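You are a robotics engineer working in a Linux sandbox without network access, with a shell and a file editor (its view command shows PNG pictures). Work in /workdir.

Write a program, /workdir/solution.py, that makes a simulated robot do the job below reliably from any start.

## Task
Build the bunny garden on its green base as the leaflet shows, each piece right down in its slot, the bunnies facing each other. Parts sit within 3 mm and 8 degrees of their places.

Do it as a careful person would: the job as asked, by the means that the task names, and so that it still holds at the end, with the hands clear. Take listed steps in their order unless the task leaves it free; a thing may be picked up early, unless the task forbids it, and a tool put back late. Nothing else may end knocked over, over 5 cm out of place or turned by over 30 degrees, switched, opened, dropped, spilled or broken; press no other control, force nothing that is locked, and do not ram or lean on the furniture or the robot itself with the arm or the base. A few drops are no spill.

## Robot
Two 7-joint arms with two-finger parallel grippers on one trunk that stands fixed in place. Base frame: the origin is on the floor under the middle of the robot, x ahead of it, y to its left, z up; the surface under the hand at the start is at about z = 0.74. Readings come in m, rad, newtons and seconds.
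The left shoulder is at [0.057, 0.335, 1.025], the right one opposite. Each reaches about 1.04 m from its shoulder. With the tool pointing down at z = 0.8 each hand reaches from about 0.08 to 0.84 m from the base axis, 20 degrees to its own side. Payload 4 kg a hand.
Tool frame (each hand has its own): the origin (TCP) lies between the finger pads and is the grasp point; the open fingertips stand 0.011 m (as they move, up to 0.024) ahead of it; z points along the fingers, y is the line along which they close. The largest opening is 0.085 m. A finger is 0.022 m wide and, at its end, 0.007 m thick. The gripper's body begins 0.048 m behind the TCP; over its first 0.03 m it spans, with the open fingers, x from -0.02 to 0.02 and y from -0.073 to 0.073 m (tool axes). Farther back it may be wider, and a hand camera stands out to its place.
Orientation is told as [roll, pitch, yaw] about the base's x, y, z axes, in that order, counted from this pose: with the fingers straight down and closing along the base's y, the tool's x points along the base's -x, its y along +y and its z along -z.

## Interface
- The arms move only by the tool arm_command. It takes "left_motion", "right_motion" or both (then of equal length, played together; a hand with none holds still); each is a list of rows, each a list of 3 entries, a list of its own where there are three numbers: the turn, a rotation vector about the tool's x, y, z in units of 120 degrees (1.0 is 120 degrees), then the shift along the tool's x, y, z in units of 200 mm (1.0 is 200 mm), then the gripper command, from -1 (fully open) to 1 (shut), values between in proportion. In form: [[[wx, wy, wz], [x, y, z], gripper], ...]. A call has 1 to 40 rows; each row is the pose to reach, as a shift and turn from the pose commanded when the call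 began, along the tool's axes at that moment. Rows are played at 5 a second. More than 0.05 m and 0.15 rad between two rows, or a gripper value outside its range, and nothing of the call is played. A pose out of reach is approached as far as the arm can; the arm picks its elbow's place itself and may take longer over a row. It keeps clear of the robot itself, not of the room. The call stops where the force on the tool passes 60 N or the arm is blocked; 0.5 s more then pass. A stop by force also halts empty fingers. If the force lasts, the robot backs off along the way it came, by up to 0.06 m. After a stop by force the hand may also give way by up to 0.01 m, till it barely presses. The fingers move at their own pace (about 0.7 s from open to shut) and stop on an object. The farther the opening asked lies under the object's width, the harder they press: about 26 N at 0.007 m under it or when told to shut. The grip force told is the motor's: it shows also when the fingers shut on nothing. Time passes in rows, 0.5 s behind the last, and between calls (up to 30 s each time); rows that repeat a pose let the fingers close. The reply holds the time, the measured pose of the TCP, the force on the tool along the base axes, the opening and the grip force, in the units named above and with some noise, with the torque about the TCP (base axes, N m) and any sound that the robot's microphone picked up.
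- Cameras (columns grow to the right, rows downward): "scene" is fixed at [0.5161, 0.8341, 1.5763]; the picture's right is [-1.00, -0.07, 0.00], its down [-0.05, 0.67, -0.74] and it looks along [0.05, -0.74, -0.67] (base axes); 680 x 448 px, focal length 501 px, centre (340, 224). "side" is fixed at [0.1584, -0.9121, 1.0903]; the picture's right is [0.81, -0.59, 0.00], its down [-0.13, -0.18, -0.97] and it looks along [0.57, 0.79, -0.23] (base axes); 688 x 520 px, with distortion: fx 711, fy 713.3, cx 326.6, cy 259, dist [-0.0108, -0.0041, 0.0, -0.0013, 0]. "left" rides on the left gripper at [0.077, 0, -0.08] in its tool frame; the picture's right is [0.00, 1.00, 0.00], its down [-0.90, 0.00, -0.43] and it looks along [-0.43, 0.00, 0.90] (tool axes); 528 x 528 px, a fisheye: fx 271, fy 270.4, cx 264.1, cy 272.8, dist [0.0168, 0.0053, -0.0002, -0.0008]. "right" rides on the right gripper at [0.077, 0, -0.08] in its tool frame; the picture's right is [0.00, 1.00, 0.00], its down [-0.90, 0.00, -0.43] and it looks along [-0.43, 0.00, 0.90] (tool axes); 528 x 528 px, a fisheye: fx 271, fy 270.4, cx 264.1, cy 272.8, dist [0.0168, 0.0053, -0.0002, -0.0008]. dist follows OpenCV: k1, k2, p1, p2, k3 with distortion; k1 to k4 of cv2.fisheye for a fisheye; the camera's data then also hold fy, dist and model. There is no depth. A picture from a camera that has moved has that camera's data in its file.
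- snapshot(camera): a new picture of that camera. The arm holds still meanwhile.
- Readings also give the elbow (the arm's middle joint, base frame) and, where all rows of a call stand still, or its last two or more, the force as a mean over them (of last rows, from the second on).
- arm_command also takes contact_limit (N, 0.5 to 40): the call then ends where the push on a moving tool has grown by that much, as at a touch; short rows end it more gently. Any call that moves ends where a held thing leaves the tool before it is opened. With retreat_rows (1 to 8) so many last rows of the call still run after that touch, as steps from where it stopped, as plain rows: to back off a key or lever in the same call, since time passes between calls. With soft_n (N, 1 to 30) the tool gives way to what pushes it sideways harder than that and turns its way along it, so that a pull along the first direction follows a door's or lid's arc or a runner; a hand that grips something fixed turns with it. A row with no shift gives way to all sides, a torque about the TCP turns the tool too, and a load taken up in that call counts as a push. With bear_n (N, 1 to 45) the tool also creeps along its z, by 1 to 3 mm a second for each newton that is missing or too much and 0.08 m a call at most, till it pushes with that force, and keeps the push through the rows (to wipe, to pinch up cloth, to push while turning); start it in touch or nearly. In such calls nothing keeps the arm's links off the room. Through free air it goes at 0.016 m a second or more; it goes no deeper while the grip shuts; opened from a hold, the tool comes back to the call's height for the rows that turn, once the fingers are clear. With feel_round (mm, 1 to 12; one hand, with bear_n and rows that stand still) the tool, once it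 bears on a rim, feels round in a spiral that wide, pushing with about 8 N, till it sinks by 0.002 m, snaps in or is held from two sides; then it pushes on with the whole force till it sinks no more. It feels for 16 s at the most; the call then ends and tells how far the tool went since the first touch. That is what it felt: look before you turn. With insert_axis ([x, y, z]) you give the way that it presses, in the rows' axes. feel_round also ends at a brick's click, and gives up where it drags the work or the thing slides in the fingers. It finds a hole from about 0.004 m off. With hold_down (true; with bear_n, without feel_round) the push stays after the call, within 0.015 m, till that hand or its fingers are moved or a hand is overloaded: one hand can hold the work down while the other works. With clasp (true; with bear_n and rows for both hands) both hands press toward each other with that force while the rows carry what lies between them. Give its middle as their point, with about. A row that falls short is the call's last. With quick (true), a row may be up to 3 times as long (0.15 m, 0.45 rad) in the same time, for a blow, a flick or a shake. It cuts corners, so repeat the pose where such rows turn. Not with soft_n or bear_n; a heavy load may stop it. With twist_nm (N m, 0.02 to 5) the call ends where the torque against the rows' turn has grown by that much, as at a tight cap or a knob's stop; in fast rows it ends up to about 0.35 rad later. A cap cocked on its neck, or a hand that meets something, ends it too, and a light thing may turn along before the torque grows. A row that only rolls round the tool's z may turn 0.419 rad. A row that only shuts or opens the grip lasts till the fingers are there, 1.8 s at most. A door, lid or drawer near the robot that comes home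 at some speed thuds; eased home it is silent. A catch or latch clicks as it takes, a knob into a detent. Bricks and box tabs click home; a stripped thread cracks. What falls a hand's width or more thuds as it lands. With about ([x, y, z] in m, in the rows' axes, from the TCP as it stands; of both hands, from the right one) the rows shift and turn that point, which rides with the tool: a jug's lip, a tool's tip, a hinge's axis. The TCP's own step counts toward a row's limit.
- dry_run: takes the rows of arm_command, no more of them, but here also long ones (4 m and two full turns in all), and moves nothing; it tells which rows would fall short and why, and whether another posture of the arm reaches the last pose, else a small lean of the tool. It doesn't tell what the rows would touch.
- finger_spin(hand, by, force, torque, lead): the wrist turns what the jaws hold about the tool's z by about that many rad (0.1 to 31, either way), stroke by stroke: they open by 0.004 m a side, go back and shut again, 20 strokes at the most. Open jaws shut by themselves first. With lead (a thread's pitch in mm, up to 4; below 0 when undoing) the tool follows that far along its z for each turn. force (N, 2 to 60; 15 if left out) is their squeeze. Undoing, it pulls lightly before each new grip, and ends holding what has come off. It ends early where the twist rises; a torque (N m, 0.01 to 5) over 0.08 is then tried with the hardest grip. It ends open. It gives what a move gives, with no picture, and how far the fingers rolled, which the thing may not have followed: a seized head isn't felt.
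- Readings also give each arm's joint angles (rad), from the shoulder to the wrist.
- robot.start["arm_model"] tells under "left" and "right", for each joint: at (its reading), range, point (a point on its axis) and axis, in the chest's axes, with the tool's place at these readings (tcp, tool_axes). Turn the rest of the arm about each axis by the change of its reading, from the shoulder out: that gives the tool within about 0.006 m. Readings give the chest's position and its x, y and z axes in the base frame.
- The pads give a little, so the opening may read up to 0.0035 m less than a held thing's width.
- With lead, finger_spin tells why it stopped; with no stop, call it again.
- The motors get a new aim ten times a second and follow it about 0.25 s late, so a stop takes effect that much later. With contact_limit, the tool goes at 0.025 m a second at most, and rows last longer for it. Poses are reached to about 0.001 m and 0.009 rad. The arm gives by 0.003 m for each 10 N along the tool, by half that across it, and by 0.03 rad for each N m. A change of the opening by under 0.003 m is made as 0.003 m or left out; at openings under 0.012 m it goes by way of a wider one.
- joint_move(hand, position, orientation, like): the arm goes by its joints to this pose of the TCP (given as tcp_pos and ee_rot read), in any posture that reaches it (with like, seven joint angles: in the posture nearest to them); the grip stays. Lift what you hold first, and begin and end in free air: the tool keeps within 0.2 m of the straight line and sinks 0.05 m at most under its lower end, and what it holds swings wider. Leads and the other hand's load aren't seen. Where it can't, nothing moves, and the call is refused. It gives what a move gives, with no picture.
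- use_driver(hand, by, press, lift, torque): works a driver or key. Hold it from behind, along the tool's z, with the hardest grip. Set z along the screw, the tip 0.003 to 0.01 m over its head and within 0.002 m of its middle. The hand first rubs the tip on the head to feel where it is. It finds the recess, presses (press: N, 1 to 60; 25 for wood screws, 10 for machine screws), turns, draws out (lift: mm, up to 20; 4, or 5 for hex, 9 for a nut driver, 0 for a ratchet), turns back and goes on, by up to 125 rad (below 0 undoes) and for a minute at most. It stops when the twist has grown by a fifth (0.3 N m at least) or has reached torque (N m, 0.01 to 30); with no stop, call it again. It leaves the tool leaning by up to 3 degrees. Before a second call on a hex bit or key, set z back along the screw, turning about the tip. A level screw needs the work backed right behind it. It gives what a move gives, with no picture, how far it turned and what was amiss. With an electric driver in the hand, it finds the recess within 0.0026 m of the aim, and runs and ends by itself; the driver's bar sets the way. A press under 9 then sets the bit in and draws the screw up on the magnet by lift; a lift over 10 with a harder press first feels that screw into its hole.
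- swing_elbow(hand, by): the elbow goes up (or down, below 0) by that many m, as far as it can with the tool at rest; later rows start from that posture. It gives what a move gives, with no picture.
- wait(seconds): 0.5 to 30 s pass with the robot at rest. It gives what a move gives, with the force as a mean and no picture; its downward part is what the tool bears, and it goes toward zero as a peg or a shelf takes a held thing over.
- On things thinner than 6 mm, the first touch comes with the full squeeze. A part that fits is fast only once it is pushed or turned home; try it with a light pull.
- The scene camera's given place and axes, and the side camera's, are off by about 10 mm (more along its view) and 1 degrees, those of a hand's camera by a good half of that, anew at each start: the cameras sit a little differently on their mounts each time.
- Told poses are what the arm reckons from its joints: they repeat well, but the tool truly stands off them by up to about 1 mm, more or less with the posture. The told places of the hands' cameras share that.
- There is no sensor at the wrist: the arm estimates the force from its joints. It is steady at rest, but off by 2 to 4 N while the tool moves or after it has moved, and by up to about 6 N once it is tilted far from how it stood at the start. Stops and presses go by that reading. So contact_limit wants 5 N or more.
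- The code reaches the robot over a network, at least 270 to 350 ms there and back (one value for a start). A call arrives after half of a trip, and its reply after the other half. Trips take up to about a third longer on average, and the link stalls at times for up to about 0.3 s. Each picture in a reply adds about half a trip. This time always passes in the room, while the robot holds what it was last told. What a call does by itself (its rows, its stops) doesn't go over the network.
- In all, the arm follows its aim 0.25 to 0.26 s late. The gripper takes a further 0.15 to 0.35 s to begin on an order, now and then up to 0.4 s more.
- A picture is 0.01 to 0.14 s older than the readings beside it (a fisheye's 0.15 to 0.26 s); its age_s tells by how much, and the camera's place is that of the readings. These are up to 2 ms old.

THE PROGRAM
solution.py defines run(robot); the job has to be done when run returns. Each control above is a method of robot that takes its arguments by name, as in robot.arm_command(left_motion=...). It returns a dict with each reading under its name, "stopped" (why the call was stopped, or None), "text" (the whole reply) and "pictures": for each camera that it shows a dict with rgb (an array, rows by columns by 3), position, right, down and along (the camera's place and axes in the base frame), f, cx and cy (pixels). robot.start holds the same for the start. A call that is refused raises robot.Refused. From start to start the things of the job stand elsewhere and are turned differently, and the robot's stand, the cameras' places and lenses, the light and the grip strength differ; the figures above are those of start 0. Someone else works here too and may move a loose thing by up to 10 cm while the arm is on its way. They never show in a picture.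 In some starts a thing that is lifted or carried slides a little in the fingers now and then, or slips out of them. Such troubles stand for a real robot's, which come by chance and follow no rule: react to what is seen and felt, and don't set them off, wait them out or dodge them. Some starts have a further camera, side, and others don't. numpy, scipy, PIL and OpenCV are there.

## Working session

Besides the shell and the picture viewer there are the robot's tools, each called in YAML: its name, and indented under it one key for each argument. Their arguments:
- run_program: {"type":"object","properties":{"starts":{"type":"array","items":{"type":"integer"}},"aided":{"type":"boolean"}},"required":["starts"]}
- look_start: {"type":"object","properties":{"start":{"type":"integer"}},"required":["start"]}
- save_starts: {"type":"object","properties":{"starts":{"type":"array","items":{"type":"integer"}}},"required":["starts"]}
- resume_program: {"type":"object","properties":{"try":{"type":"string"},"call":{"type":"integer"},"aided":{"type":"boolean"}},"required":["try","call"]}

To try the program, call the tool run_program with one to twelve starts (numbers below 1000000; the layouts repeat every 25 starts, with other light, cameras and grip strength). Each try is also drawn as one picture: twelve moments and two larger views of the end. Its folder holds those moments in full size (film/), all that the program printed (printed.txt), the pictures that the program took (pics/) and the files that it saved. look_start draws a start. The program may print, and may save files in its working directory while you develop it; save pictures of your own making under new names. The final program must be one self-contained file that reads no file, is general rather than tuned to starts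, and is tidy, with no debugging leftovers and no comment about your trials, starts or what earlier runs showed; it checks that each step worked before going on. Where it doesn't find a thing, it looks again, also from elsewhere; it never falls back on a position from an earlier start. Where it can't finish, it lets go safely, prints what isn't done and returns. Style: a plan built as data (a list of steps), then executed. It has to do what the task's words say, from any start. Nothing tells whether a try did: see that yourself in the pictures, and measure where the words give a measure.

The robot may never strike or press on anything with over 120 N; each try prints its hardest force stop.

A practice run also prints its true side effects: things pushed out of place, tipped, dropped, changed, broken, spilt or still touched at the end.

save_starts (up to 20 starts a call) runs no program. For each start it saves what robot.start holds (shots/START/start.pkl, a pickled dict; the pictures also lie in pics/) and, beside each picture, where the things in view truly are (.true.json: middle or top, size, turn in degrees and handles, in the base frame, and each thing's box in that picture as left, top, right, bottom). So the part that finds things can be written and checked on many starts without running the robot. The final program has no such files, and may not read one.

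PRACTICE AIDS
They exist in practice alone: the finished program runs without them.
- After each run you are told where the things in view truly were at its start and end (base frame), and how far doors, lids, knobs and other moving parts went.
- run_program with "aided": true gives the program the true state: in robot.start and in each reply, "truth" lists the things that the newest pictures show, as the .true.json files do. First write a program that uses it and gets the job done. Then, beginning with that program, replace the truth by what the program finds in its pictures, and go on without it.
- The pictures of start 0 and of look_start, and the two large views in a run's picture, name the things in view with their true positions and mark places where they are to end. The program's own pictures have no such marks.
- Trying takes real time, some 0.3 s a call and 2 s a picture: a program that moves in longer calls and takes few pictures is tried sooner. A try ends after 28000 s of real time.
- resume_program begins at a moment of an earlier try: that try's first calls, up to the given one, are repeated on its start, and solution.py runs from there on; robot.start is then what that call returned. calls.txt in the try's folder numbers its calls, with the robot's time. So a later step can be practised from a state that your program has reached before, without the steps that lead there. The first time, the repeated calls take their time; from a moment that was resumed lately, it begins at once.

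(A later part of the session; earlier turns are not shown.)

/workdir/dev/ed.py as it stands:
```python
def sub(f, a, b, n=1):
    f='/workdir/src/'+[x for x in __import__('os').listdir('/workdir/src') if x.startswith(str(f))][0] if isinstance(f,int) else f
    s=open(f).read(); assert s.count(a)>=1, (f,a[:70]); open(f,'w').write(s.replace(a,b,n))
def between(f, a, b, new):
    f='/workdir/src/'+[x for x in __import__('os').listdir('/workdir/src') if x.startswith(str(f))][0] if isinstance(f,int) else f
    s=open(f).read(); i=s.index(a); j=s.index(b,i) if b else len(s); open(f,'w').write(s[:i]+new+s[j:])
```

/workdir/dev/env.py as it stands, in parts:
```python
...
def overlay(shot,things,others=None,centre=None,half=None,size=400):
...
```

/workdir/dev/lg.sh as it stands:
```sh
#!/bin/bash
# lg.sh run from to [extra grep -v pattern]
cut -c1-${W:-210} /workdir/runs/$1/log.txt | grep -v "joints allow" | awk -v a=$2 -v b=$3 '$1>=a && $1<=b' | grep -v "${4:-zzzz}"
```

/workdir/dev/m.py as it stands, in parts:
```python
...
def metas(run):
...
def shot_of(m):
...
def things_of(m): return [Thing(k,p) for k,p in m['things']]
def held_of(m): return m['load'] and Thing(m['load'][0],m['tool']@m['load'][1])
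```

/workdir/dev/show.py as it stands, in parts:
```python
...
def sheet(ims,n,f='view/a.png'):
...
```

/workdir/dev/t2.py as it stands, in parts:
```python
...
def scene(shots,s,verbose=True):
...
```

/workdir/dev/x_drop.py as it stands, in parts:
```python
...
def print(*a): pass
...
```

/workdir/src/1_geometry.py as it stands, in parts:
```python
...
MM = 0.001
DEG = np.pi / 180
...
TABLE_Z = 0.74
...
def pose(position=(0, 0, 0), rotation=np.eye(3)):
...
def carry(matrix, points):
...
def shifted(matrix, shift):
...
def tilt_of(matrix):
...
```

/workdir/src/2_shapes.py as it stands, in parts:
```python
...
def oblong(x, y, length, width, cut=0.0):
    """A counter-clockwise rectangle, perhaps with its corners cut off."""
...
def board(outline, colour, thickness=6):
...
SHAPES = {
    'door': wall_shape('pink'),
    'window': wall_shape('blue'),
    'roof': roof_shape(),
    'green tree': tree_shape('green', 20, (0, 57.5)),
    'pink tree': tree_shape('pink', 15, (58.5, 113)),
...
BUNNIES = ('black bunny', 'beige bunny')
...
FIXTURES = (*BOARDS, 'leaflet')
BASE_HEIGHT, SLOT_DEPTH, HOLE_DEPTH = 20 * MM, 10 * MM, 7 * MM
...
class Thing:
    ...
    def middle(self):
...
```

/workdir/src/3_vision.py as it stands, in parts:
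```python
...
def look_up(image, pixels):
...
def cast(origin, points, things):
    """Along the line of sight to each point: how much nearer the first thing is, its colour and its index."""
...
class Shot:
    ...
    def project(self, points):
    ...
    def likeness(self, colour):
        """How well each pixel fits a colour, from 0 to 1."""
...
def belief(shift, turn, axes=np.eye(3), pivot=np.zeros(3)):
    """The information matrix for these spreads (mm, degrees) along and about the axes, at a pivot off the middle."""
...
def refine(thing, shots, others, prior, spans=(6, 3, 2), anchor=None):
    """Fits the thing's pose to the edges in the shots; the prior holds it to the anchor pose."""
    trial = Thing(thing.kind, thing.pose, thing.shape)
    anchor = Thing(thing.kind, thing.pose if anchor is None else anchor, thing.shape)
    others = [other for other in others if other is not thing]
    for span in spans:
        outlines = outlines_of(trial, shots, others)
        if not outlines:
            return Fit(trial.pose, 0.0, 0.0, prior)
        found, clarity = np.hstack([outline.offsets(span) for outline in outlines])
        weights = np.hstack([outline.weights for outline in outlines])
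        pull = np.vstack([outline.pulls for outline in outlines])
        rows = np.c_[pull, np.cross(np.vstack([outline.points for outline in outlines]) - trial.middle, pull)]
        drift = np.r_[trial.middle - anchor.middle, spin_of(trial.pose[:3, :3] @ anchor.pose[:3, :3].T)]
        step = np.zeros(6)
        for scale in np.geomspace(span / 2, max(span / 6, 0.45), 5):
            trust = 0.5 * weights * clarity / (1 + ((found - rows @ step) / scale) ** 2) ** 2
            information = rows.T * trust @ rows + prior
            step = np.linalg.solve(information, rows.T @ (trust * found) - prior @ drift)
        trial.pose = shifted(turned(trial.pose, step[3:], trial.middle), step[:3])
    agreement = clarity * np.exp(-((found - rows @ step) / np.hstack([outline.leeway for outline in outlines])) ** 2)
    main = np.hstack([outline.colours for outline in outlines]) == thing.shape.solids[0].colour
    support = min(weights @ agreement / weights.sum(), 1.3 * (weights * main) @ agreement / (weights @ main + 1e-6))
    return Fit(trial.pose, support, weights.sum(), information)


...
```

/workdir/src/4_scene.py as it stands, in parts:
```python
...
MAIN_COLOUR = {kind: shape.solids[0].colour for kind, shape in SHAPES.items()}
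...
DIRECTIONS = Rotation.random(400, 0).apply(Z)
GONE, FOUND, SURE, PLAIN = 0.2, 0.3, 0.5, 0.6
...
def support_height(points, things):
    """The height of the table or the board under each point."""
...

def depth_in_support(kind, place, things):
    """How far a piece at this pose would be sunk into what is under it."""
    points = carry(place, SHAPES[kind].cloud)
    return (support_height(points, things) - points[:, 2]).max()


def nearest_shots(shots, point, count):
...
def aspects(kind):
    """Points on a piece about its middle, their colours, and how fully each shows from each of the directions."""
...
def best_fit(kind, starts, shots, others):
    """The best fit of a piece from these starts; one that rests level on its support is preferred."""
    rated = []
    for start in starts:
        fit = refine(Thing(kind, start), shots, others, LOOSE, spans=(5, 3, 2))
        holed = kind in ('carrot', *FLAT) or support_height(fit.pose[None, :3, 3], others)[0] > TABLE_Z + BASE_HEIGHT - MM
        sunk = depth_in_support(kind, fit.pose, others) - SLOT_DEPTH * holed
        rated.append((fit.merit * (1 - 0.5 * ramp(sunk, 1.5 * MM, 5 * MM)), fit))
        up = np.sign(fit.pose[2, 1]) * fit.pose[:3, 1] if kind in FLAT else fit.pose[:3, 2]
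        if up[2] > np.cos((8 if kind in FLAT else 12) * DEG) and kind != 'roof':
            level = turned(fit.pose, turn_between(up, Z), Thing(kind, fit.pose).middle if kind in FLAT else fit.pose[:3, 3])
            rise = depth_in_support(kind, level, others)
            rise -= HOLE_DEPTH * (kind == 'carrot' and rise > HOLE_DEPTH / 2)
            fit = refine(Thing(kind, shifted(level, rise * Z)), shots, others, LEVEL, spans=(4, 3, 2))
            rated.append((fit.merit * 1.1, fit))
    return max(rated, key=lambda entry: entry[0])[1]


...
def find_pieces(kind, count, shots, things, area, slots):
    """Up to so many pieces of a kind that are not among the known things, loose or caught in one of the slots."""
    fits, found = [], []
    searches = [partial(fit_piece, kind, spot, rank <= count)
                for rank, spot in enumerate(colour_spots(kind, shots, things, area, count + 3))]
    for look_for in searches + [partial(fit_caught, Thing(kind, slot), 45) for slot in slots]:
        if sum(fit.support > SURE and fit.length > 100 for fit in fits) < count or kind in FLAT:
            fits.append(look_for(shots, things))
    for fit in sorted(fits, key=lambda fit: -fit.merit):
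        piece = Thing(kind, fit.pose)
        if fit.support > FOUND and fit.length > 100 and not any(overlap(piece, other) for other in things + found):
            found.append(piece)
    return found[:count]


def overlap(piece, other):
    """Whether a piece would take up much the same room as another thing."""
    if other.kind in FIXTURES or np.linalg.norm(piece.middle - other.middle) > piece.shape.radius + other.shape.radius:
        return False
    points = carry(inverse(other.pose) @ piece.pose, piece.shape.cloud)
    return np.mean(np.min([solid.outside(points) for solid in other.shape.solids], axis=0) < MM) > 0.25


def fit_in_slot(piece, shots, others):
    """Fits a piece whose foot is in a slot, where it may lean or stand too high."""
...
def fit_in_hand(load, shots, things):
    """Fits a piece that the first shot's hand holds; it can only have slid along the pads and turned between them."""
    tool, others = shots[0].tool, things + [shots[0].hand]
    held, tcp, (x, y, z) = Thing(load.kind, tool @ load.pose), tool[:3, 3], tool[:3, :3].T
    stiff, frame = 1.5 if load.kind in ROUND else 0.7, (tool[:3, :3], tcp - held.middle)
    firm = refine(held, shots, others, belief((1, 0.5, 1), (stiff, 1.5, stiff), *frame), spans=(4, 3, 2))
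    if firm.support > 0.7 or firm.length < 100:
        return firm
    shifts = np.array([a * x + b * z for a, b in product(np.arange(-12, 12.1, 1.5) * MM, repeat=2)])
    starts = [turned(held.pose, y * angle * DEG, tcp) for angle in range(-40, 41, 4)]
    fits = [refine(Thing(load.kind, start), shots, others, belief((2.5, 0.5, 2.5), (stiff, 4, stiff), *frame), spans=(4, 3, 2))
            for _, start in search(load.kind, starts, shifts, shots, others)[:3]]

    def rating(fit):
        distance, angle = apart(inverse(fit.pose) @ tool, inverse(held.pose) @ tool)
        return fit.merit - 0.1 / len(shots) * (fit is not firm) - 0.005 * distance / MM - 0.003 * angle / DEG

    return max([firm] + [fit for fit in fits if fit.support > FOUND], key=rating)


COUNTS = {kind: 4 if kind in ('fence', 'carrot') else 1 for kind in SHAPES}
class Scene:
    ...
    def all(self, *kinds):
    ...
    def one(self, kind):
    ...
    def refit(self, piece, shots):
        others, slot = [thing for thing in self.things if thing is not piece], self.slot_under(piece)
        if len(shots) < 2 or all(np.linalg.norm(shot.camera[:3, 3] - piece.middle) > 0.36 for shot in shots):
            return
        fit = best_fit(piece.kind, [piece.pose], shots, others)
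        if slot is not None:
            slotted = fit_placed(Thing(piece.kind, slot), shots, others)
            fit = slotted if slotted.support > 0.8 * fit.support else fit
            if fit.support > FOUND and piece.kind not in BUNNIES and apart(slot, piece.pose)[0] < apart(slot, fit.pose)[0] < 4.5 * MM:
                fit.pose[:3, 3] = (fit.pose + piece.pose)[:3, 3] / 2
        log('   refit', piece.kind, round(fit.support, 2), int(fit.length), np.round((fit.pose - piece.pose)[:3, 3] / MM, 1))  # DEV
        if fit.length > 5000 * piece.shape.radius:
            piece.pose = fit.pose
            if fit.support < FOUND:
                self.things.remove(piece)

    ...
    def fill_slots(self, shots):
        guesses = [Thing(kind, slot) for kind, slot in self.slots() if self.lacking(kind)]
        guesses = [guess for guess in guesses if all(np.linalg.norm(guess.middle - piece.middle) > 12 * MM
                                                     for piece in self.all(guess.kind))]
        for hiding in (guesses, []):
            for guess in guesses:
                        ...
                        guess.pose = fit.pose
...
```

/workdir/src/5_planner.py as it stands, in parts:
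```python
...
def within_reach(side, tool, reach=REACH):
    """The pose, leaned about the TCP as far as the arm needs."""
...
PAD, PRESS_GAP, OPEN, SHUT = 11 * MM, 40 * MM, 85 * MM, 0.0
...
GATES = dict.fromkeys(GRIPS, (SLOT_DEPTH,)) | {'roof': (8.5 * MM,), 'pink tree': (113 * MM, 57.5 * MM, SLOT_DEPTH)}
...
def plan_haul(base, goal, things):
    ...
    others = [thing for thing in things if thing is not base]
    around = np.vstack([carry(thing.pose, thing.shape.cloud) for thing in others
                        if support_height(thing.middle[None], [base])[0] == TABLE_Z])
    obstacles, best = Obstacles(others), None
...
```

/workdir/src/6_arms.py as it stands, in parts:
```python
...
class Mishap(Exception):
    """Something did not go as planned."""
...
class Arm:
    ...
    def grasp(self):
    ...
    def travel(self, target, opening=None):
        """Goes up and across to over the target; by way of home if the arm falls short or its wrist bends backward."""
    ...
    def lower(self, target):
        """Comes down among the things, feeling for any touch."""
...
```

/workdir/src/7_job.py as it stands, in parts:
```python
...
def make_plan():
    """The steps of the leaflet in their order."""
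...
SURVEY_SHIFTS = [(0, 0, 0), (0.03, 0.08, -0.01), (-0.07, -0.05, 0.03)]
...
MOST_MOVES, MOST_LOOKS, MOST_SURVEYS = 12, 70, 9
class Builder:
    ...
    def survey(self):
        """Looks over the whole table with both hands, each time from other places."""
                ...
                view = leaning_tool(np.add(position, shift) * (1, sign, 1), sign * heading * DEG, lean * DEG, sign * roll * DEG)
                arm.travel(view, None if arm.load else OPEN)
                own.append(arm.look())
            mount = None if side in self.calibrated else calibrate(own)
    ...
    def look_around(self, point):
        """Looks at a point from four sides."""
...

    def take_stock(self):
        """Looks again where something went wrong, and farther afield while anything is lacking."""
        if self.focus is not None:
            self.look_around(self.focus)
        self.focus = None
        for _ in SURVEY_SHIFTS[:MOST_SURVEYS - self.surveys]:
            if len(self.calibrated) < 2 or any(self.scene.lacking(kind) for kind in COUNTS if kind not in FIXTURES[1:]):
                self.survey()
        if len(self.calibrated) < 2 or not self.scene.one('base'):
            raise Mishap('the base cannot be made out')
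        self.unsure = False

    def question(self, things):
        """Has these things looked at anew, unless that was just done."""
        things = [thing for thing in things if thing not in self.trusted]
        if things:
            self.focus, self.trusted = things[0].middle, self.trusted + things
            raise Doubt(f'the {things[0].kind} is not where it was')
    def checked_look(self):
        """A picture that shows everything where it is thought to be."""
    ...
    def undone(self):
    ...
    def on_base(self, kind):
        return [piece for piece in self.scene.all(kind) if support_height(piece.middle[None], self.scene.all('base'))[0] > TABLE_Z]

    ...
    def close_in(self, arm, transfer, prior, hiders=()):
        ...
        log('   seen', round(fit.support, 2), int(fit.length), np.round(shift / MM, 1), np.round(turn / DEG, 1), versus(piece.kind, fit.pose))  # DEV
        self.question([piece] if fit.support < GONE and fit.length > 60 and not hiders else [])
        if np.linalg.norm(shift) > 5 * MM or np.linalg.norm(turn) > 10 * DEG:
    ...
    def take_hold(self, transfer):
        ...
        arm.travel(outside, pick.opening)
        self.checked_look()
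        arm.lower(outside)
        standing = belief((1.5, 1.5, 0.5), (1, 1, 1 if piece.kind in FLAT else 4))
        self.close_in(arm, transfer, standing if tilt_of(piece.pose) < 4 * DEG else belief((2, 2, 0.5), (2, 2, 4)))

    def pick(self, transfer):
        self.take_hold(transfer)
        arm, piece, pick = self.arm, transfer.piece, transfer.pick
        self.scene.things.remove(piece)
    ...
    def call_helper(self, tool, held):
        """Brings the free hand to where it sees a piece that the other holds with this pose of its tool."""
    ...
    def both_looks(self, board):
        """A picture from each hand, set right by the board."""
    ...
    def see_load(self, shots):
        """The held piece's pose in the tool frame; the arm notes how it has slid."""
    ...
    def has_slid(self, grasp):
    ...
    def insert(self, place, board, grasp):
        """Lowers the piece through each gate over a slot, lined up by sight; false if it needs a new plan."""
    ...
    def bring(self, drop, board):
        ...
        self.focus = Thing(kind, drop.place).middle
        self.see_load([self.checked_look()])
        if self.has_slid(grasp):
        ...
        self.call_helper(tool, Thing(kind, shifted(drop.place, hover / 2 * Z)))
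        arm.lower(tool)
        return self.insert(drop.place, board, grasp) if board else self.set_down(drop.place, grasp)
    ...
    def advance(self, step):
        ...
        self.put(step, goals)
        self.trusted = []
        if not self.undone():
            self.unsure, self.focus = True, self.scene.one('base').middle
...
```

```bash
cd /workdir && python3 dev/slides.py runs/020_start* | cut -c1-600; cat > /tmp/v.py <<'E'
exec(open('/workdir/dev/m.py').read())
def fill(kind,place,shots,others):
    pts,cols,shown=aspects(kind); P=carry(place,pts+SHAPES[kind].middle); a=b=0
    main=np.array(cols)==MAIN_COLOUR[kind]
    for s in shots:
        w=shown[np.argmax((s.camera[:3,3]-P[0])@place[:3,:3]@DIRECTIONS.T)]*(cast(s.camera[:3,3],P,others+[s.hand])[0]<0)*main
        a+=w@look_up(s.likeness(MAIN_COLOUR[kind]),s.project(P)); b+=w.sum()
    return a/(b+1e-6)
for run in sorted(r for r in os.listdir('runs') if r[:3] in('018','019','020')):
    M=metas(run); cs=list(M); mounts={M[c]['side']:M[c]['mount'] for c in cs}
    shots=[]
    for c in cs[:14]: M[c]['mount']=mounts[M[c]['side']]; shots.append(shot_of(M[c]))
    th=things_of(M[cs[14]]); base=[t for t in th if t.kind=='base'][0]; txt=''
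    for st in make_plan():
        if st.kind in('beige bunny','black bunny','egg') or st.name=='carrot 1':
            g=Thing(st.kind,base.pose@st.seat); sh=nearest_shots(shots,g.middle,4); f=fit_in_slot(g,sh,[base]); txt+=' %s %.2f/%d f%.2f'%(st.kind[:3],f.support,f.length,fill(st.kind,f.pose,sh,[base]))
    p=[t for t in th if t.kind=='beige bunny']
    if p:
        p=p[0]; sh=nearest_shots(shots,p.middle,4); f=refine(p,sh,th,belief(.3,.3),spans=(2,)); txt+=' | real %.2f f%.2f'%(f.support,fill(p.kind,p.pose,sh,[t for t in th if t is not p]))
    th=things_of(M[cs[-1]]); p=[t for t in th if t.kind=='beige bunny']
    if p:
        p=p[0]; sh=[shot_of(M[c]) for c in cs[-4:]]; f=fit_in_slot(p,sh,th); txt+=' | end %.2f/%d f%.2f'%(f.support,f.length,fill(p.kind,p.pose,sh,[t for t in th if t is not p]))
    print(run,txt,flush=True)
E
python3 /tmp/v.py
```

```text
020_start25 
020_start31 window +25s s0.81 [2 0 1] [0 5 0] tr[-0 -0  0]; beige bunny +8s OUT; beige bunny +4s OUT; beige bunny +8s s0.71 [1 0 1] [-0  8 -0] tr[-3 -0  2]; beige bunny +3s OUT
020_start32 black bunny +3s OUT; black bunny +8s OUT; beige bunny +111s OUT
020_start35 door +14s s0.67 [ 1 -0 12] [ 0 -1  0] tr[-0 -0 -0]; window +14s s0.67 [10  0  3] [ 0  7 -0] tr[-1  0 -0]; roof +7s s0.74 [ 0 -1  1] [0 6 0] tr[-0 -0  1]
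020_start36 
020_start39 
020_start45 
020_start49 roof +5s OUT
018_start1  egg 0.00/180 f0.00 bla 0.23/774 f0.18 bei 0.18/346 f0.12 car 0.01/342 f0.20 | real 0.50 f0.68 | end 0.55/376 f0.29
018_start12  egg 0.00/167 f0.00 bla 0.25/710 f0.40 bei 0.29/355 f0.48 car 0.02/321 f0.05 | real 0.54 f0.80 | end 0.52/440 f0.38
018_start13  egg 0.00/164 f0.00 bla 0.16/617 f0.41 bei 0.20/353 f0.40 car 0.02/290 f0.05 | real 0.53 f0.65 | end 0.65/389 f0.38
018_start14  egg 0.00/175 f0.00 bla 0.14/767 f0.22 bei 0.08/321 f0.45 car 0.03/305 f0.04 | real 0.61 f0.70 | end 0.62/261 f0.76
018_start15  egg 0.00/155 f0.00 bla 0.12/833 f0.19 bei 0.11/389 f0.04 car 0.01/317 f0.01 | real 0.63 f0.69 | end 0.59/430 f0.38
018_start2  egg 0.00/237 f0.00 bla 0.13/762 f0.06 bei 0.32/413 f0.26 car 0.01/362 f0.03 | real 0.34 f0.26 | end 0.65/397 f0.27
018_start6  egg 0.00/150 f0.00 bla 0.21/688 f0.12 bei 0.23/481 f0.19 car 0.04/308 f0.03 | real 0.50 f0.75 | end 0.57/332 f0.44
018_start8  egg 0.00/193 f0.00 bla 0.13/948 f0.34 bei 0.33/359 f0.38 car 0.04/331 f0.06 | real 0.33 f0.38 | end 0.56/404 f0.26
019_start16  egg 0.00/212 f0.00 bla 0.18/755 f0.13 bei 0.40/420 f0.23 car 0.02/362 f0.05 | real 0.38 f0.23 | end 0.53/242 f0.49
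019_start17  egg 0.00/155 f0.00 bla 0.23/726 f0.47 bei 0.52/364 f0.25 car 0.04/304 f0.11 | real 0.46 f0.24 | end 0.61/428 f0.42
019_start18  egg 0.00/182 f0.00 bla 0.11/686 f0.17 bei 0.24/415 f0.35 car 0.05/300 f0.04 | real 0.47 f0.76 | end 0.49/410 f0.44
019_start19  egg 0.00/136 f0.00 bla 0.14/839 f0.23 bei 0.11/387 f0.20 car 0.01/329 f0.03 | real 0.48 f0.66 | end 0.53/413 f0.29
019_start21  egg 0.00/210 f0.00 bla 0.14/873 f0.28 bei 0.17/359 f0.21 car 0.03/315 f0.08 | real 0.65 f0.68 | end 0.48/377 f0.23
019_start22  egg 0.00/224 f0.00 bla 0.09/724 f0.08 bei 0.37/451 f0.14 car 0.01/369 f0.02 | real 0.37 f0.15 | end 0.41/370 f0.28
020_start25  egg 0.00/193 f0.00 bla 0.14/721 f0.12 bei 0.24/437 f0.32 car 0.03/322 f0.03 | real 0.70 f0.67 | end 0.46/249 f0.13
020_start31  egg 0.00/152 f0.00 bla 0.20/670 f0.12 bei 0.33/466 f0.18 car 0.05/312 f0.03 | real 0.34 f0.18 | end 0.53/218 f0.13
020_start32  egg 0.00/129 f0.00 bla 0.12/874 f0.41 bei 0.33/385 f0.35 car 0.03/315 f0.06 | real 0.33 f0.34 | end 0.55/418 f0.38
020_start35  egg 0.00/161 f0.00 bla 0.11/659 f0.20 bei 0.15/362 f0.35 car 0.03/257 f0.04 | real 0.60 f0.83 | end 0.56/342 f0.38
020_start36  egg 0.00/217 f0.00 bla 0.11/682 f0.17 bei 0.18/374 f0.25 car 0.03/300 f0.03 | real 0.59 f0.69 | end 0.56/317 f0.30
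020_start39  egg 0.00/137 f0.00 bla 0.11/709 f0.14 bei 0.21/354 f0.32 car 0.03/299 f0.03 | real 0.63 f0.69 | end 0.56/331 f0.32
020_start45  egg 0.00/203 f0.00 bla 0.14/655 f0.26 bei 0.27/419 f0.42 car 0.05/313 f0.05 | real 0.51 f0.67 | end 0.57/389 f0.34
020_start49  egg 0.00/175 f0.00 bla 0.14/790 f0.06 bei 0.08/429 f0.19 car 0.01/258 f0.02 | real 0.45 f0.73 | end 0.56/320 f0.23
```

```bash
cd /workdir && cat > /tmp/v.py <<'E'
exec(open('/workdir/dev/m.py').read())
def feat(kind,place,shots,others):
    pts,cols,shown=aspects(kind); P=carry(place,pts+SHAPES[kind].middle); V=[];W=[];L=[]
    for s in shots:
        w=shown[np.argmax((s.camera[:3,3]-P[0])@place[:3,:3]@DIRECTIONS.T)]*(cast(s.camera[:3,3],P,others+[s.hand])[0]<0)
        V.append(look_up(s.image,s.project(P))); W.append(w); L.append(look_up(s.likeness('lawn'),s.project(P)))
    V=np.vstack(V); W=np.hstack(W); L=np.hstack(L); w=W*(1-L)
    return 'R%.2f lawn%.2f'%(w@V[:,0]/w.sum(),W@L/W.sum())
for run in sorted(r for r in os.listdir('runs') if r[:3] in('018','019','020')):
    M=metas(run); cs=list(M); mounts={M[c]['side']:M[c]['mount'] for c in cs}
    shots=[]
    for c in cs[:14]: M[c]['mount']=mounts[M[c]['side']]; shots.append(shot_of(M[c]))
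    th=things_of(M[cs[14]]); base=[t for t in th if t.kind=='base'][0]; txt=''
    for st in make_plan():
        if st.kind in('beige bunny',):
            g=Thing(st.kind,base.pose@st.seat); sh=nearest_shots(shots,g.middle,4); f=fit_in_slot(g,sh,[base]); txt+=' empty %.2f %s'%(f.support,feat(st.kind,f.pose,sh,[base]))
    p=[t for t in th if t.kind=='beige bunny']
    if p:
        p=p[0]; sh=nearest_shots(shots,p.middle,4); txt+=' | real %s'%(feat(p.kind,p.pose,sh,[t for t in th if t is not p]))
    th=things_of(M[cs[-1]]); p=[t for t in th if t.kind=='beige bunny']
    if p:
        p=p[0]; sh=[shot_of(M[c]) for c in cs[-4:]]; f=fit_in_slot(p,sh,th); txt+=' | end %.2f %s'%(f.support,feat(p.kind,f.pose,sh,[t for t in th if t is not p]))
    print(run,txt,flush=True)
E
python3 /tmp/v.py
```

```text
018_start1  empty 0.18 R0.43 lawn0.03 | real R1.00 lawn0.00 | end 0.55 R0.79 lawn0.01
018_start12  empty 0.29 R0.71 lawn0.03 | real R1.13 lawn0.00 | end 0.52 R0.88 lawn0.01
018_start13  empty 0.20 R0.63 lawn0.10 | real R0.99 lawn0.00 | end 0.65 R0.87 lawn0.00
018_start14  empty 0.08 R0.72 lawn0.10 | real R1.08 lawn0.00 | end 0.62 R1.10 lawn0.00
018_start15  empty 0.11 R0.49 lawn0.02 | real R1.03 lawn0.00 | end 0.59 R0.88 lawn0.01
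018_start2  empty 0.32 R0.55 lawn0.03 | real R0.55 lawn0.03 | end 0.65 R0.83 lawn0.01
018_start6  empty 0.23 R0.51 lawn0.05 | real R1.07 lawn0.00 | end 0.57 R1.00 lawn0.01
018_start8  empty 0.33 R0.60 lawn0.06 | real R0.60 lawn0.06 | end 0.56 R0.78 lawn0.01
019_start16  empty 0.40 R0.56 lawn0.05 | real R0.56 lawn0.05 | end 0.53 R0.98 lawn0.01
019_start17  empty 0.52 R0.61 lawn0.04 | real R0.61 lawn0.03 | end 0.61 R0.80 lawn0.00
019_start18  empty 0.24 R0.65 lawn0.04 | real R1.02 lawn0.00 | end 0.49 R0.95 lawn0.01
019_start19  empty 0.11 R0.51 lawn0.03 | real R1.08 lawn0.00 | end 0.53 R0.86 lawn0.02
019_start21  empty 0.17 R0.50 lawn0.02 | real R1.04 lawn0.00 | end 0.48 R0.70 lawn0.00
019_start22  empty 0.37 R0.54 lawn0.02 | real R0.54 lawn0.02 | end 0.41 R0.60 lawn0.03
020_start25  empty 0.24 R0.59 lawn0.02 | real R0.96 lawn0.00 | end 0.46 R0.82 lawn0.03
020_start31  empty 0.33 R0.51 lawn0.06 | real R0.51 lawn0.06 | end 0.53 R0.85 lawn0.20
020_start32  empty 0.33 R0.66 lawn0.05 | real R0.66 lawn0.06 | end 0.55 R0.88 lawn0.01
020_start35  empty 0.15 R0.69 lawn0.08 | real R1.11 lawn0.00 | end 0.56 R0.88 lawn0.01
020_start36  empty 0.18 R0.59 lawn0.08 | real R0.99 lawn0.00 | end 0.56 R0.81 lawn0.00
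020_start39  empty 0.21 R0.66 lawn0.06 | real R1.07 lawn0.00 | end 0.56 R0.89 lawn0.01
020_start45  empty 0.27 R0.67 lawn0.04 | real R1.05 lawn0.00 | end 0.57 R0.88 lawn0.01
020_start49  empty 0.08 R0.50 lawn0.05 | real R1.11 lawn0.02 | end 0.56 R0.82 lawn0.01
```

```bash
cd /workdir && python3 - <<'E'
s=open('/tmp/v.py').read()
i=s.index('def feat'); j=s.index('for run in')
s=s[:i]+'''def feat(kind,place,shots,others):
    inner,outer=(carry(place,np.insert(oblong(0,0,44+g,28+g,6),2,11,axis=1)*MM) for g in (-6,12))
    r=[look_up(s.image,s.project(inner)).max(-1)/look_up(s.image,s.project(outer)).max(-1) for s in shots]
    return '%.2f'%np.median(r)
'''+s[j:]
open('/tmp/v.py','w').write(s)
E
python3 /tmp/v.py | awk '{printf "%s/%s ", $4,$NF}'
```

```text
0.37/1.02 0.50/1.03 0.52/1.05 0.51/0.94 0.42/1.01 0.47/1.01 0.43/1.03 0.49/0.97 0.47/1.02 0.49/1.01 0.52/1.00 0.44/0.99 0.44/0.99 0.46/0.94 0.49/1.00 0.44/0.99 0.48/1.00 0.45/0.99 0.52/0.98 0.43/0.95 0.50/1.01 0.41/1.01 
```

```bash
cd /workdir && cat > /tmp/e.py <<'E'
exec(open('/workdir/dev/ed.py').read())
sub(3,'''    support = min(weights @ agreement / weights.sum(), 1.3 * (weights * main) @ agreement / (weights @ main + 1e-6))
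''','''    support = weights @ agreement / weights.sum()
    support = min(support, (1.3 * (weights * main) @ agreement + 2 * support) / (weights @ main + 2))
''')
sub(4,'''        if fit.support > FOUND and fit.length > 100 and not any(overlap(piece, other) for other in things + found):
            found.append(piece)
    return found[:count]
''','''        if fit.support > FOUND and fit.length > 100 and not any(overlap(piece, other) for other in things + found):
            found += [] if is_phantom(piece, shots, things) else [piece]
    return found[:count]


def is_phantom(piece, shots, things):
    """Whether what looks like a bunny's plinth is the dark floor of an empty pocket."""
    if piece.kind not in BUNNIES or tilt_of(piece.pose) > 25 * DEG or not over_base(piece.pose[:3, 3], things):
        return False
    rings = np.array([carry(piece.pose, np.insert(oblong(0, 0, 44 + more, 28 + more, 6), 2, 11, axis=1) * MM) for more in (-6, 12)])
    lights = [look_up(shot.image, shot.project(rings)).max(-1) for shot in nearest_shots(shots, piece.middle, 4) or shots]
    return np.mean([inner < 0.7 * outer for inner, outer in lights]) > 0.5
''')
sub(4,'''def depth_in_support(''','''def over_base(point, things):
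    return support_height(point[None], [thing for thing in things if thing.kind == 'base'])[0] > TABLE_Z


def depth_in_support(''')
sub(4,"support_height(fit.pose[None, :3, 3], others)[0] > TABLE_Z + BASE_HEIGHT - MM","over_base(fit.pose[:3, 3], others)")
sub(7,"if support_height(piece.middle[None], self.scene.all('base'))[0] > TABLE_Z]","if over_base(piece.middle, self.scene.things)]")
sub(5,'''for thing in others
                        if support_height(thing.middle[None], [base])[0] == TABLE_Z])''','''for thing in others if not over_base(thing.middle, [base])])''')
sub(4,'''            if fit.support < FOUND:
                self.things.remove(piece)''','''            if fit.support < FOUND or is_phantom(piece, shots, others):
                self.things.remove(piece)''')
sub(4,'''        guesses = [guess for guess in guesses if all(np.linalg.norm(guess.middle - piece.middle) > 12 * MM
                                                     for piece in self.all(guess.kind))]''','''        guesses = [guess for guess in guesses if not is_phantom(guess, shots, self.things)
                   and all(np.linalg.norm(guess.middle - piece.middle) > 12 * MM for piece in self.all(guess.kind))]''')
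sub(4,"    shifts = np.array([a * x + b * z for a, b in product(np.arange(-12, 12.1, 1.5) * MM, repeat=2)])",
      "    shifts = np.array([(a - 9 * x[2]) * x + (b - 9 * z[2]) * z for a, b in product(np.arange(-18, 18.1, 1.5), repeat=2)]) * MM")
sub(7,"self.question([piece] if fit.support < GONE and fit.length > 60","self.question([piece] if fit.support < FOUND and fit.length > 60")
between(7,"        self.see_load([self.checked_look()])","        arm.lower(tool)",'''        self.checked_look()
        hover = (GATES[kind][0] if board and board.kind == 'base' else SLOT_DEPTH) + 14 * MM
        tool = within_reach(arm.side, shifted(drop.place @ grasp.tool, hover * (drop.place[:3, 2] if board else Z)))
        self.call_helper(tool, Thing(kind, shifted(drop.place, hover / 2 * Z)))
        self.see_load(self.both_looks(None))
        if self.has_slid(grasp):
            return False
''')
between(7,"    def take_stock(","    def question(",'''    def take_stock(self):
        """Looks again where something went wrong, and with empty hands farther afield while anything is lacking."""
        if self.focus is not None:
            self.look_around(self.focus)
        self.focus = None
        for _ in SURVEY_SHIFTS:
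            if self.wants_survey() and not self.arm.load:
                self.survey()
        if len(self.calibrated) < 2 or not self.scene.one('base'):
            raise Mishap('the base cannot be made out')
        self.unsure = False

    def wants_survey(self):
        lacking = any(self.scene.lacking(kind) for kind in COUNTS if kind not in FIXTURES[1:])
        return self.surveys < MOST_SURVEYS and (lacking or len(self.calibrated) < 2)

''')
sub(7,'''                arm.travel(view, None if arm.load else OPEN)
                own.append''','''                arm.travel(view, OPEN)
                own.append''')
sub(7,'''        self.trusted = []
        if not self.undone():''','''        self.unsure, self.trusted = self.wants_survey(), []
        if not self.undone():''')
E
python3 /tmp/e.py; W=190 dev/lg.sh 020_start32 197 262 "shot\|board\|settle\|doubt \[\]\|view\|touch" | grep -v "refit \(fence\|carrot\|b\|egg\)"; dev/lg.sh 020_start32 560 680 "shot\|refit\|board\|settle\|doubt \[\]\|view\|touch" | cut -c1-170
```

```text
 197   479    doubt [('roof', (0.16), 445)]
 197   479 MISHAP pink tree the roof is not where it was
 205   492    refit door 0.26 14 [-0.4 -0.1  0.3]
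 205   492    refit window 0.55 16 [-0.2 -0.6 -0.5]
 205   492    refit roof 0.23 1601 [-4.4 -0.7  6.6]
 205   492    refit green tree 0.7 730 [-0.6 -1.  -0.8]
 205   492 scene lacks {} seated XX.X............
 205   492 DROP pink tree 0.2 at [0.692 0.045 0.751] tilt 0 open 15 back
 207   503    held 0.85 231 [-0.1  0.1  0.8] [ 0.2 -0.9  0.4] | vs truth [-1.2 -1.   1. ] y-1 t1/2
 211   511    held 0.83 665 [-1.7  0.2  0.3] [ 0.1 -1.4  0.4] | vs truth [-1.2  0.3  0.3] y-0 t2/2
 211   511    at [ -3.1   0.6 127.1] [0.2 1.9 0.2] h 126.6..127.6 rise 0.0
 211   511    guide green tree 0.68 250 [-0.4 -0.2  0.9] 0.1
 216   520    held 0.7 572 [-0.4  0.4  0. ] [0.  0.1 0.4] | vs truth [-1.  -0.3  0.8] y-0 t0/0
 216   520    at [ 0.3 -0.5 65.4] [-0.2 -0.1  0.1] h 65.3..65.4 rise 0.0
 216   520    guide green tree 0.59 312 [-0.3 -0.3  0.7] 0.2
 221   529    held 0.67 506 [-0.1  0.5 -0.1] [-0.1  0.1  0.4] | vs truth [-0.7 -0.1  1.2] y-1 t0/0
 221   529    at [ 0.5  0.2 17.7] [ 0.1 -0.4 -0.4] h 17.6..17.8 rise 0.0
 225   535    held 0.68 456 [0.2 0.4 0. ] [-0.   0.2  0.4] | vs truth [-0.8  0.6  0.8] y-0 t0/0
 225   535    at [-0.  -0.1  1.4] [-0.1 -0.2 -0. ] h 1.3..1.4 rise 0.0
 230   542    placed 0.66 552 [ 0.4 -0.1  1. ] 0.6 | vs truth [-0.7 -0.2  0.3] y-0 t0/0
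 232   553 PICK roof right cost 0.5 w12 tip [0. 0. 2.] lean 0 | pick 0.5 at [0.56  0.047 0.836] tilt 17 open 24 back q [ 1.  -0.3] r 0.579 | drop 0.1 q [ 1.3 -0.7] r 0.652
 236   559    seen 0.74 661 [0.3 0.1 0.7] [1.8 0.7 0.4] | vs truth [-0.1 -1.   1.3] y-0 t16/16
 239   565    grip 11.9 [ 0.9 -1.1 -0.9]
 240   567 DROP roof 0.1 at [0.571 0.049 0.83 ] tilt 0 open 21 back
 242   569    held 0.75 589 [ 0.3 -0.2 -1.3] [-0.1  0.7  0.3] | vs truth [ 0.3 -1.1  0.5] y0 t1/1
 246   581    held 0.61 887 [ 0.4 -0.2 -0.5] [ 0.1 -0.9  0.1] | vs truth [-0.1 -0.7  2. ] y1 t1/1
 246   581    at [ 0.3 -0.  21.9] [-0.7 -0.1 -0. ] h 21.7..22.2 rise 0.0
 246   581    guide door 0.79 50 [-0.3  0.  -0.3] 0.7
 246   581    guide window 0.54 124 [0.3 0.3 0.6] 1.0
 250   587    held 0.54 892 [-0.  -0.3 -0.2] [ 0.2 -0.3  0.2] | vs truth [ 0.1 -1.3  1.4] y-0 t0/0
 250   587    at [ 0.4 -0.8  2.5] [-0.4  0.3 -0.1] h 2.4..2.7 rise 0.0
 255   593    placed 0.63 1022 [ 0.2 -0.1  1. ] 0.7 | vs truth [ 0.1 -0.5 -0.1] y-1 t1/0
 256   603 PICK egg right cost 1.2 w26 tip [ 0.  0. 17.] lean 0 | pick 0.2 at [ 0.526 -0.312  0.749] tilt 0 open 38 back q [0.7 0.5] r 0.473 | drop 1.0 q [1.3 0.8] r 0.690
 260   612    seen 0.87 135 [-0.2 -0.1  0. ] [ 0.1 -0.1 -0.2] 
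 561  1271    held 0.51 119 [ 0.2  0.4 -0.2] [-0.5  0.2 -0. ] | vs truth [-1.1  0.1 -0.4] y0 t1/1
 561  1271    at [-0.3  0.9  0.9] [0.6 0.4 0.1] h 0.8..0.9 rise 0.0
 566  1278    placed 0.68 171 [-0.2  0.2  0.8] 1.7 | vs truth [-0.6 -0.4 -0.2] y0 t2/0
 568  1302 PICK carrot right cost 2.4 w18 tip [ 0.  0. 27.] lean 52 | pick 0.0 at [ 0.576 -0.117  0.74 ] tilt 0 open 30 back q [1.  0.9] r 0.552 | drop 0.3 q [1.6 1. ] r 
 570  1306    doubt [('door', (0.17), 100), ('beige bunny', (0.0), 115)]
 572  1312    seen 0.48 208 [0.9 0.2 0.4] [ 0.   0.1 -0.5] | vs truth [ 0.2 -0.1  0.7] y0 t0/0
 575  1318    grip 17.1 [ 0.2 -0.4 -0. ]
 576  1319 DROP carrot 2 0.3 at [ 0.568 -0.041  0.75 ] tilt 0 open 27 back
 578  1322    doubt [('pink tree', (0.2), 140), ('beige bunny', (0.02), 101), ('fence', (0.27), 68), ('fence', (0.28), 87)]
 578  1322    held 0.6 213 [-1.2 -0.5  0.1] [ 0.5 -0.8 -0. ] | vs truth [0.4 0.8 0.8] y0 t1/0
 582  1332    held 0.57 308 [-1.1 -0.4  2. ] [ 0.4 -0.8 -0.4] | vs truth [-1.3 -0.7  0.3] y0 t1/1
 582  1332    at [ 0.9  2.2 24. ] [-0.9 -0.5 -0.3] h 23.9..24.1 rise 0.0
 587  1339    held 0.46 267 [0.3 0.1 0.7] [-0.1  0.3  0. ] | vs truth [-1.7  1.  -0.7] y0 t1/1
 587  1339    at [0.8 0.7 7.6] [-0.4  0.7 -0.5] h 7.5..7.7 rise 0.0
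 593  1347    held 0.49 282 [-0.5  0.3  0.1] [-0.3 -0.   0.3] | vs truth [-1.9  1.1 -0.3] y0 t1/1
 593  1347    at [ 1.4 -0.2  9.1] [ 0.3 -0.2 -0. ] h 9.1..9.1 rise 0.0
 598  1354    held 0.51 270 [ 0.1 -0.4 -0.1] [ 0.3  0.2 -0.3] | vs truth [-2.   1.3  0.2] y0 t0/1
 598  1354    at [0.2 0.6 8.6] [-0.2  0.4  0.1] h 8.6..8.7 rise 0.0
 603  1360    held 0.49 295 [ 0.2  0.1 -0.1] [-0.1  0.2  0. ] | vs truth [-1.6  1.5 -0.9] y0 t0/1
 603  1360    at [-1.4  0.2  9.9] [0.1 0.2 0.4] h 9.9..9.9 rise 0.0
 609  1368    held 0.47 269 [0.1 0.1 0.1] [-0.1  0.2  0.1] | vs truth [-1.6  2.  -0.7] y0 t0/1
 609  1368    at [0.  1.7 8.1] [ 0.3 -0.   0.1] h 8.1..8.2 rise 0.0
 616  1377    held 0.5 296 [-0.2 -0.1 -0.5] [0.1 0.1 0. ] | vs truth [-0.9  1.3 -0.4] y0 t0/0
 616  1377    at [-0.4 -1.6 10.4] [-0.1 -0.2 -0.5] h 10.4..10.4 rise 0.0
 621  1383    held 0.51 302 [-0.3 -0.3  0. ] [ 0.3 -0.  -0.3] | vs truth [-1.7  1.7 -0.5] y0 t1/1
 621  1383    at [ 2.6 -1.1 10.4] [-0.6  0.1 -0.2] h 10.4..10.5 rise 0.0
 626  1389    held 0.49 299 [ 0.7  0.1 -0.1] [-0.1  0.5 -0.1] | vs truth [-1.3  1.7 -0.7] y0 t0/1
 626  1389    at [-2.3  0.7 10.1] [0.2 0.4 0.2] h 10.1..10.2 rise 0.0
 631  1396    held 0.48 267 [-0.3  0.1 -0.2] [-0.1 -0.   0.4] | vs truth [-1.6  1.9 -0.5] y0 t1/1
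 631  1396    at [-0.2  2.5  8.4] [ 0.9 -0.2  0.2] h 8.4..8.5 rise 0.0
 636  1402    held 0.5 298 [ 0.3  0.2 -0.5] [-0.2  0.3  0.2] | vs truth [-1.8  0.9 -0.4] y0 t0/0
 636  1402    at [-0.3 -2.2 10.5] [ 0.1  0.5 -0.2] h 10.4..10.5 rise 0.0
 641  1408    held 0.49 282 [ 0.1 -0.1  0.1] [ 0.1  0.3 -0. ] | vs truth [-1.6  1.8  0.5] y0 t0/0
 641  1408    at [0.3 1.8 9.1] [ 0.2  0.  -0.1] h 9.1..9.1 rise 0.0
 646  1415    held 0.47 297 [ 0.3 -0.1  0.1] [ 0.1  0.4 -0.4] | vs truth [-1.1  2.  -0.7] y0 t0/0
 646  1415    at [-2.  -1.6 10.3] [-0.1  0.5  0.5] h 10.2..10.3 rise 0.0
 651  1421    held 0.49 282 [-0.2  0.2 -0.2] [-0.1 -0.   0.4] | vs truth [-1.7  1.3  0.1] y0 t1/1
 651  1421    at [-1.3  2.7  9.3] [ 0.5 -0.3  0.1] h 9.2..9.3 rise 0.0
 654  1427 MISHAP carrot 2 the carrot does not go into its slot
 670  1470 scene lacks {} seated XXXXXXX.XXXXX...
 670  1470 PICK beige bunny right cost 10.6 w44 tip [ 0.  3. 14.] lean 68 | pick 1.6 at [ 0.517 -0.422  0.756] tilt 103 open 56 back q [ 1.7 -0.1] r 0.662 | drop 3.8 q [ 
 674  1489    seen 0.38 322 [-1.7 -0.   0. ] [-1.5  0.5  0. ] | vs truth [-1.5 -0.5 -0.6] y0 t103/104
 677  1496    grip 44.1 [ 0.1 -0.3  0.2]
 678  1498 DROP beige bunny 3.8 at [ 0.694 -0.035  0.75 ] tilt 0 open 53 back
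 680  1505    held 0.47 259 [ 0.  -0.1 -0.5] [ 0.1 -0.1 -0.2] | vs truth [-0.1  0.  -0.8] y1 t0/1
```

```bash
cd /workdir && dev/lg.sh 020_start32 580 612 | cut -c1-150; dev/lg.sh 020_start32 700 760 "shot\|refit\|board\|settle\|doubt\|view\|touch" | grep -A12 "PICK carrot" | head -14 | cut -c1-170; cat > /tmp/v.py <<'E'
exec(open('/workdir/dev/m.py').read())
ims=[]
M=metas('020_start32')
for c in (581,582,586,587,608,609,650,651):
    c=min(k for k in M if k>=c); th=things_of(M[c]); 
    if M[c]['load']: p=held_of(M[c])
    ims.append(overlay(shot_of(M[c]),[p,th[0]],th+[p],p.middle-.015*Z,0.045,350))
sheet(ims,4)
E
python3 /tmp/v.py
```

```text
 582  1332    board 0.52 1556 [0.6 1.5 0.1]
 582  1332      shot 0.62 989 [-0.1  2.1 -0.6]
 582  1332      shot 0.47 574 [ 0.6 -0.5 -0.1]
 582  1332    held 0.57 308 [-1.1 -0.4  2. ] [ 0.4 -0.8 -0.4] | vs truth [-1.3 -0.7  0.3] y0 t1/1
 582  1332    at [ 0.9  2.2 24. ] [-0.9 -0.5 -0.3] h 23.9..24.1 rise 0.0
 583  1335      settle [0.3 0.8 0. ]
 584  1337      settle [0.2 0.2 0.5]
 585  1339    ~ touch [-0.8, -1.1, 2.8]
 587  1339    board 0.5 1283 [-0.5  2.1  0.2]
 587  1339      shot 0.63 771 [ 0.1  1.  -0.4]
 587  1339      shot 0.37 518 [ 0.9 -1.9 -0.4]
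 587  1339    held 0.46 267 [0.3 0.1 0.7] [-0.1  0.3  0. ] | vs truth [-1.7  1.  -0.7] y0 t1/1
 587  1339    at [0.8 0.7 7.6] [-0.4  0.7 -0.5] h 7.5..7.7 rise 0.0
 589  1343      settle [0.7 0.9 0.4]
 590  1345      settle [0.5 0.1 0.1]
 591  1347    ~ touch [-1.7, -0.8, 0.6]
 593  1347    board 0.51 1281 [-0.   0.1 -0.1]
 593  1347      shot 0.62 762 [-0.1  0.9 -0.4]
 593  1347      shot 0.38 520 [ 0.8 -1.9 -0.4]
 593  1347    held 0.49 282 [-0.5  0.3  0.1] [-0.3 -0.   0.3] | vs truth [-1.9  1.1 -0.3] y0 t1/1
 593  1347    at [ 1.4 -0.2  9.1] [ 0.3 -0.2 -0. ] h 9.1..9.1 rise 0.0
 595  1351      settle [0.4 0.4 0.4]
 596  1354    ~ touch [-1.7, -2.1, 0.5]
 598  1354    board 0.5 1285 [ 0.3  0.4 -0. ]
 598  1354      shot 0.65 774 [ 0.1  0.8 -0.3]
 598  1354      shot 0.39 517 [ 0.7 -1.7 -0.6]
 598  1354    held 0.51 270 [ 0.1 -0.4 -0.1] [ 0.3  0.2 -0.3] | vs truth [-2.   1.3  0.2] y0 t0/1
 598  1354    at [0.2 0.6 8.6] [-0.2  0.4  0.1] h 8.6..8.7 rise 0.0
 600  1358      settle [0.  0.  1.1]
 601  1360    ~ touch [-1.5, -0.8, 1.1]
 603  1360    board 0.5 1298 [ 0.4  0.5 -0.3]
 603  1360      shot 0.64 789 [-0.1  0.5 -0.2]
 603  1360      shot 0.41 520 [ 1.  -2.  -0.7]
 603  1360    held 0.49 295 [ 0.2  0.1 -0.1] [-0.1  0.2  0. ] | vs truth [-1.6  1.5 -0.9] y0 t0/1
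 603  1360    at [-1.4  0.2  9.9] [0.1 0.2 0.4] h 9.9..9.9 rise 0.0
 605  1364      settle [0.8 0.2 0. ]
 606  1365      settle [0.1 0.3 0.7]
 607  1368    ~ touch [0.2, -1.5, 0.5]
 609  1368    board 0.5 1248 [0.2 0.3 0.1]
 609  1368      shot 0.63 737 [-0.1  0.2 -0.1]
 609  1368      shot 0.41 507 [ 1.1 -2.3 -0.6]
 609  1368    held 0.47 269 [0.1 0.1 0.1] [-0.1  0.2  0.1] | vs truth [-1.6  2.  -0.7] y0 t0/1
 609  1368    at [0.  1.7 8.1] [ 0.3 -0.   0.1] h 8.1..8.2 rise 0.0
 611  1372      settle [0.3 0.8 0.4]
 612  1374      settle [0.6 0.7 0.3]
 704  1551 PICK carrot right cost 2.6 w18 tip [ 0.  0. 18.] lean 0 | pick 0.0 at [ 0.685 -0.366  0.74 ] tilt 0 open 30 back q [1.1 0.8] r 0.630 | drop 2.6 q [1.  0.1] r 0
 708  1570    seen 0.73 188 [-0.3  0.5  0.2] [-1.1 -0.6  0.3] | vs truth [-0.5  1.3  0.5] y0 t1/0
 711  1576    grip 16.8 [ 0.5  0.2 -0.7]
 712  1578 DROP carrot 2 2.6 at [ 0.569 -0.04   0.75 ] tilt 0 open 27 back
 714  1583    held 0.67 154 [-0.1 -0.1 -0.6] [-0.3  0.3 -0. ] | vs truth [-0.7 -0.  -0. ] y0 t0/0
 718  1594    held 0.43 196 [ 0.7  0.2 -0.2] [-0.2  0.8 -0. ] | vs truth [ 0.2  0.8 -0.1] y0 t1/0
 718  1594    at [ 0.5 -0.4 24.4] [-0.2 -0.9  0. ] h 24.3..24.4 rise 0.0
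 722  1600    held 0.37 147 [ 0.4  0.3 -0.3] [-0.3  0.5 -0. ] | vs truth [ 0.1  0.2 -0.4] y0 t1/0
 722  1600    at [ 0.7 -0.1  4.4] [-0.4 -0.6  0.1] h 4.4..4.5 rise 0.0
 729  1610    held 0.31 132 [-0.1  0.1 -0.1] [-0.   0.1 -0. ] | vs truth [-0.3  0.3 -0.2] y0 t0/0
 729  1610    at [ 0.3  0.3 -0. ] [-0.1 -0.2 -0.1] h -0.0..0.0 rise 0.0
 734  1616    placed 0.54 154 [-0.2  0.1  0.4] 1.7 | vs truth [-0.5  0.6 -0.2] y0 t2/0
 736  1626 PICK carrot left cost 0.4 w18 tip [ 0.  0. 18.] lean 0 | pick 0.0 at [ 0.518 -0.128  0.74 ] tilt 0 open 30 back q [1.1 1.1] r 0.651 | drop 0.4 q [ 1.2 -0.2] r 
 740  1637    seen 0.73 180 [-1.  -0.3  0. ] [-0.4  0.6 -0. ] | vs truth [-0.5 -0.3  0.4] y0 t1/0
```

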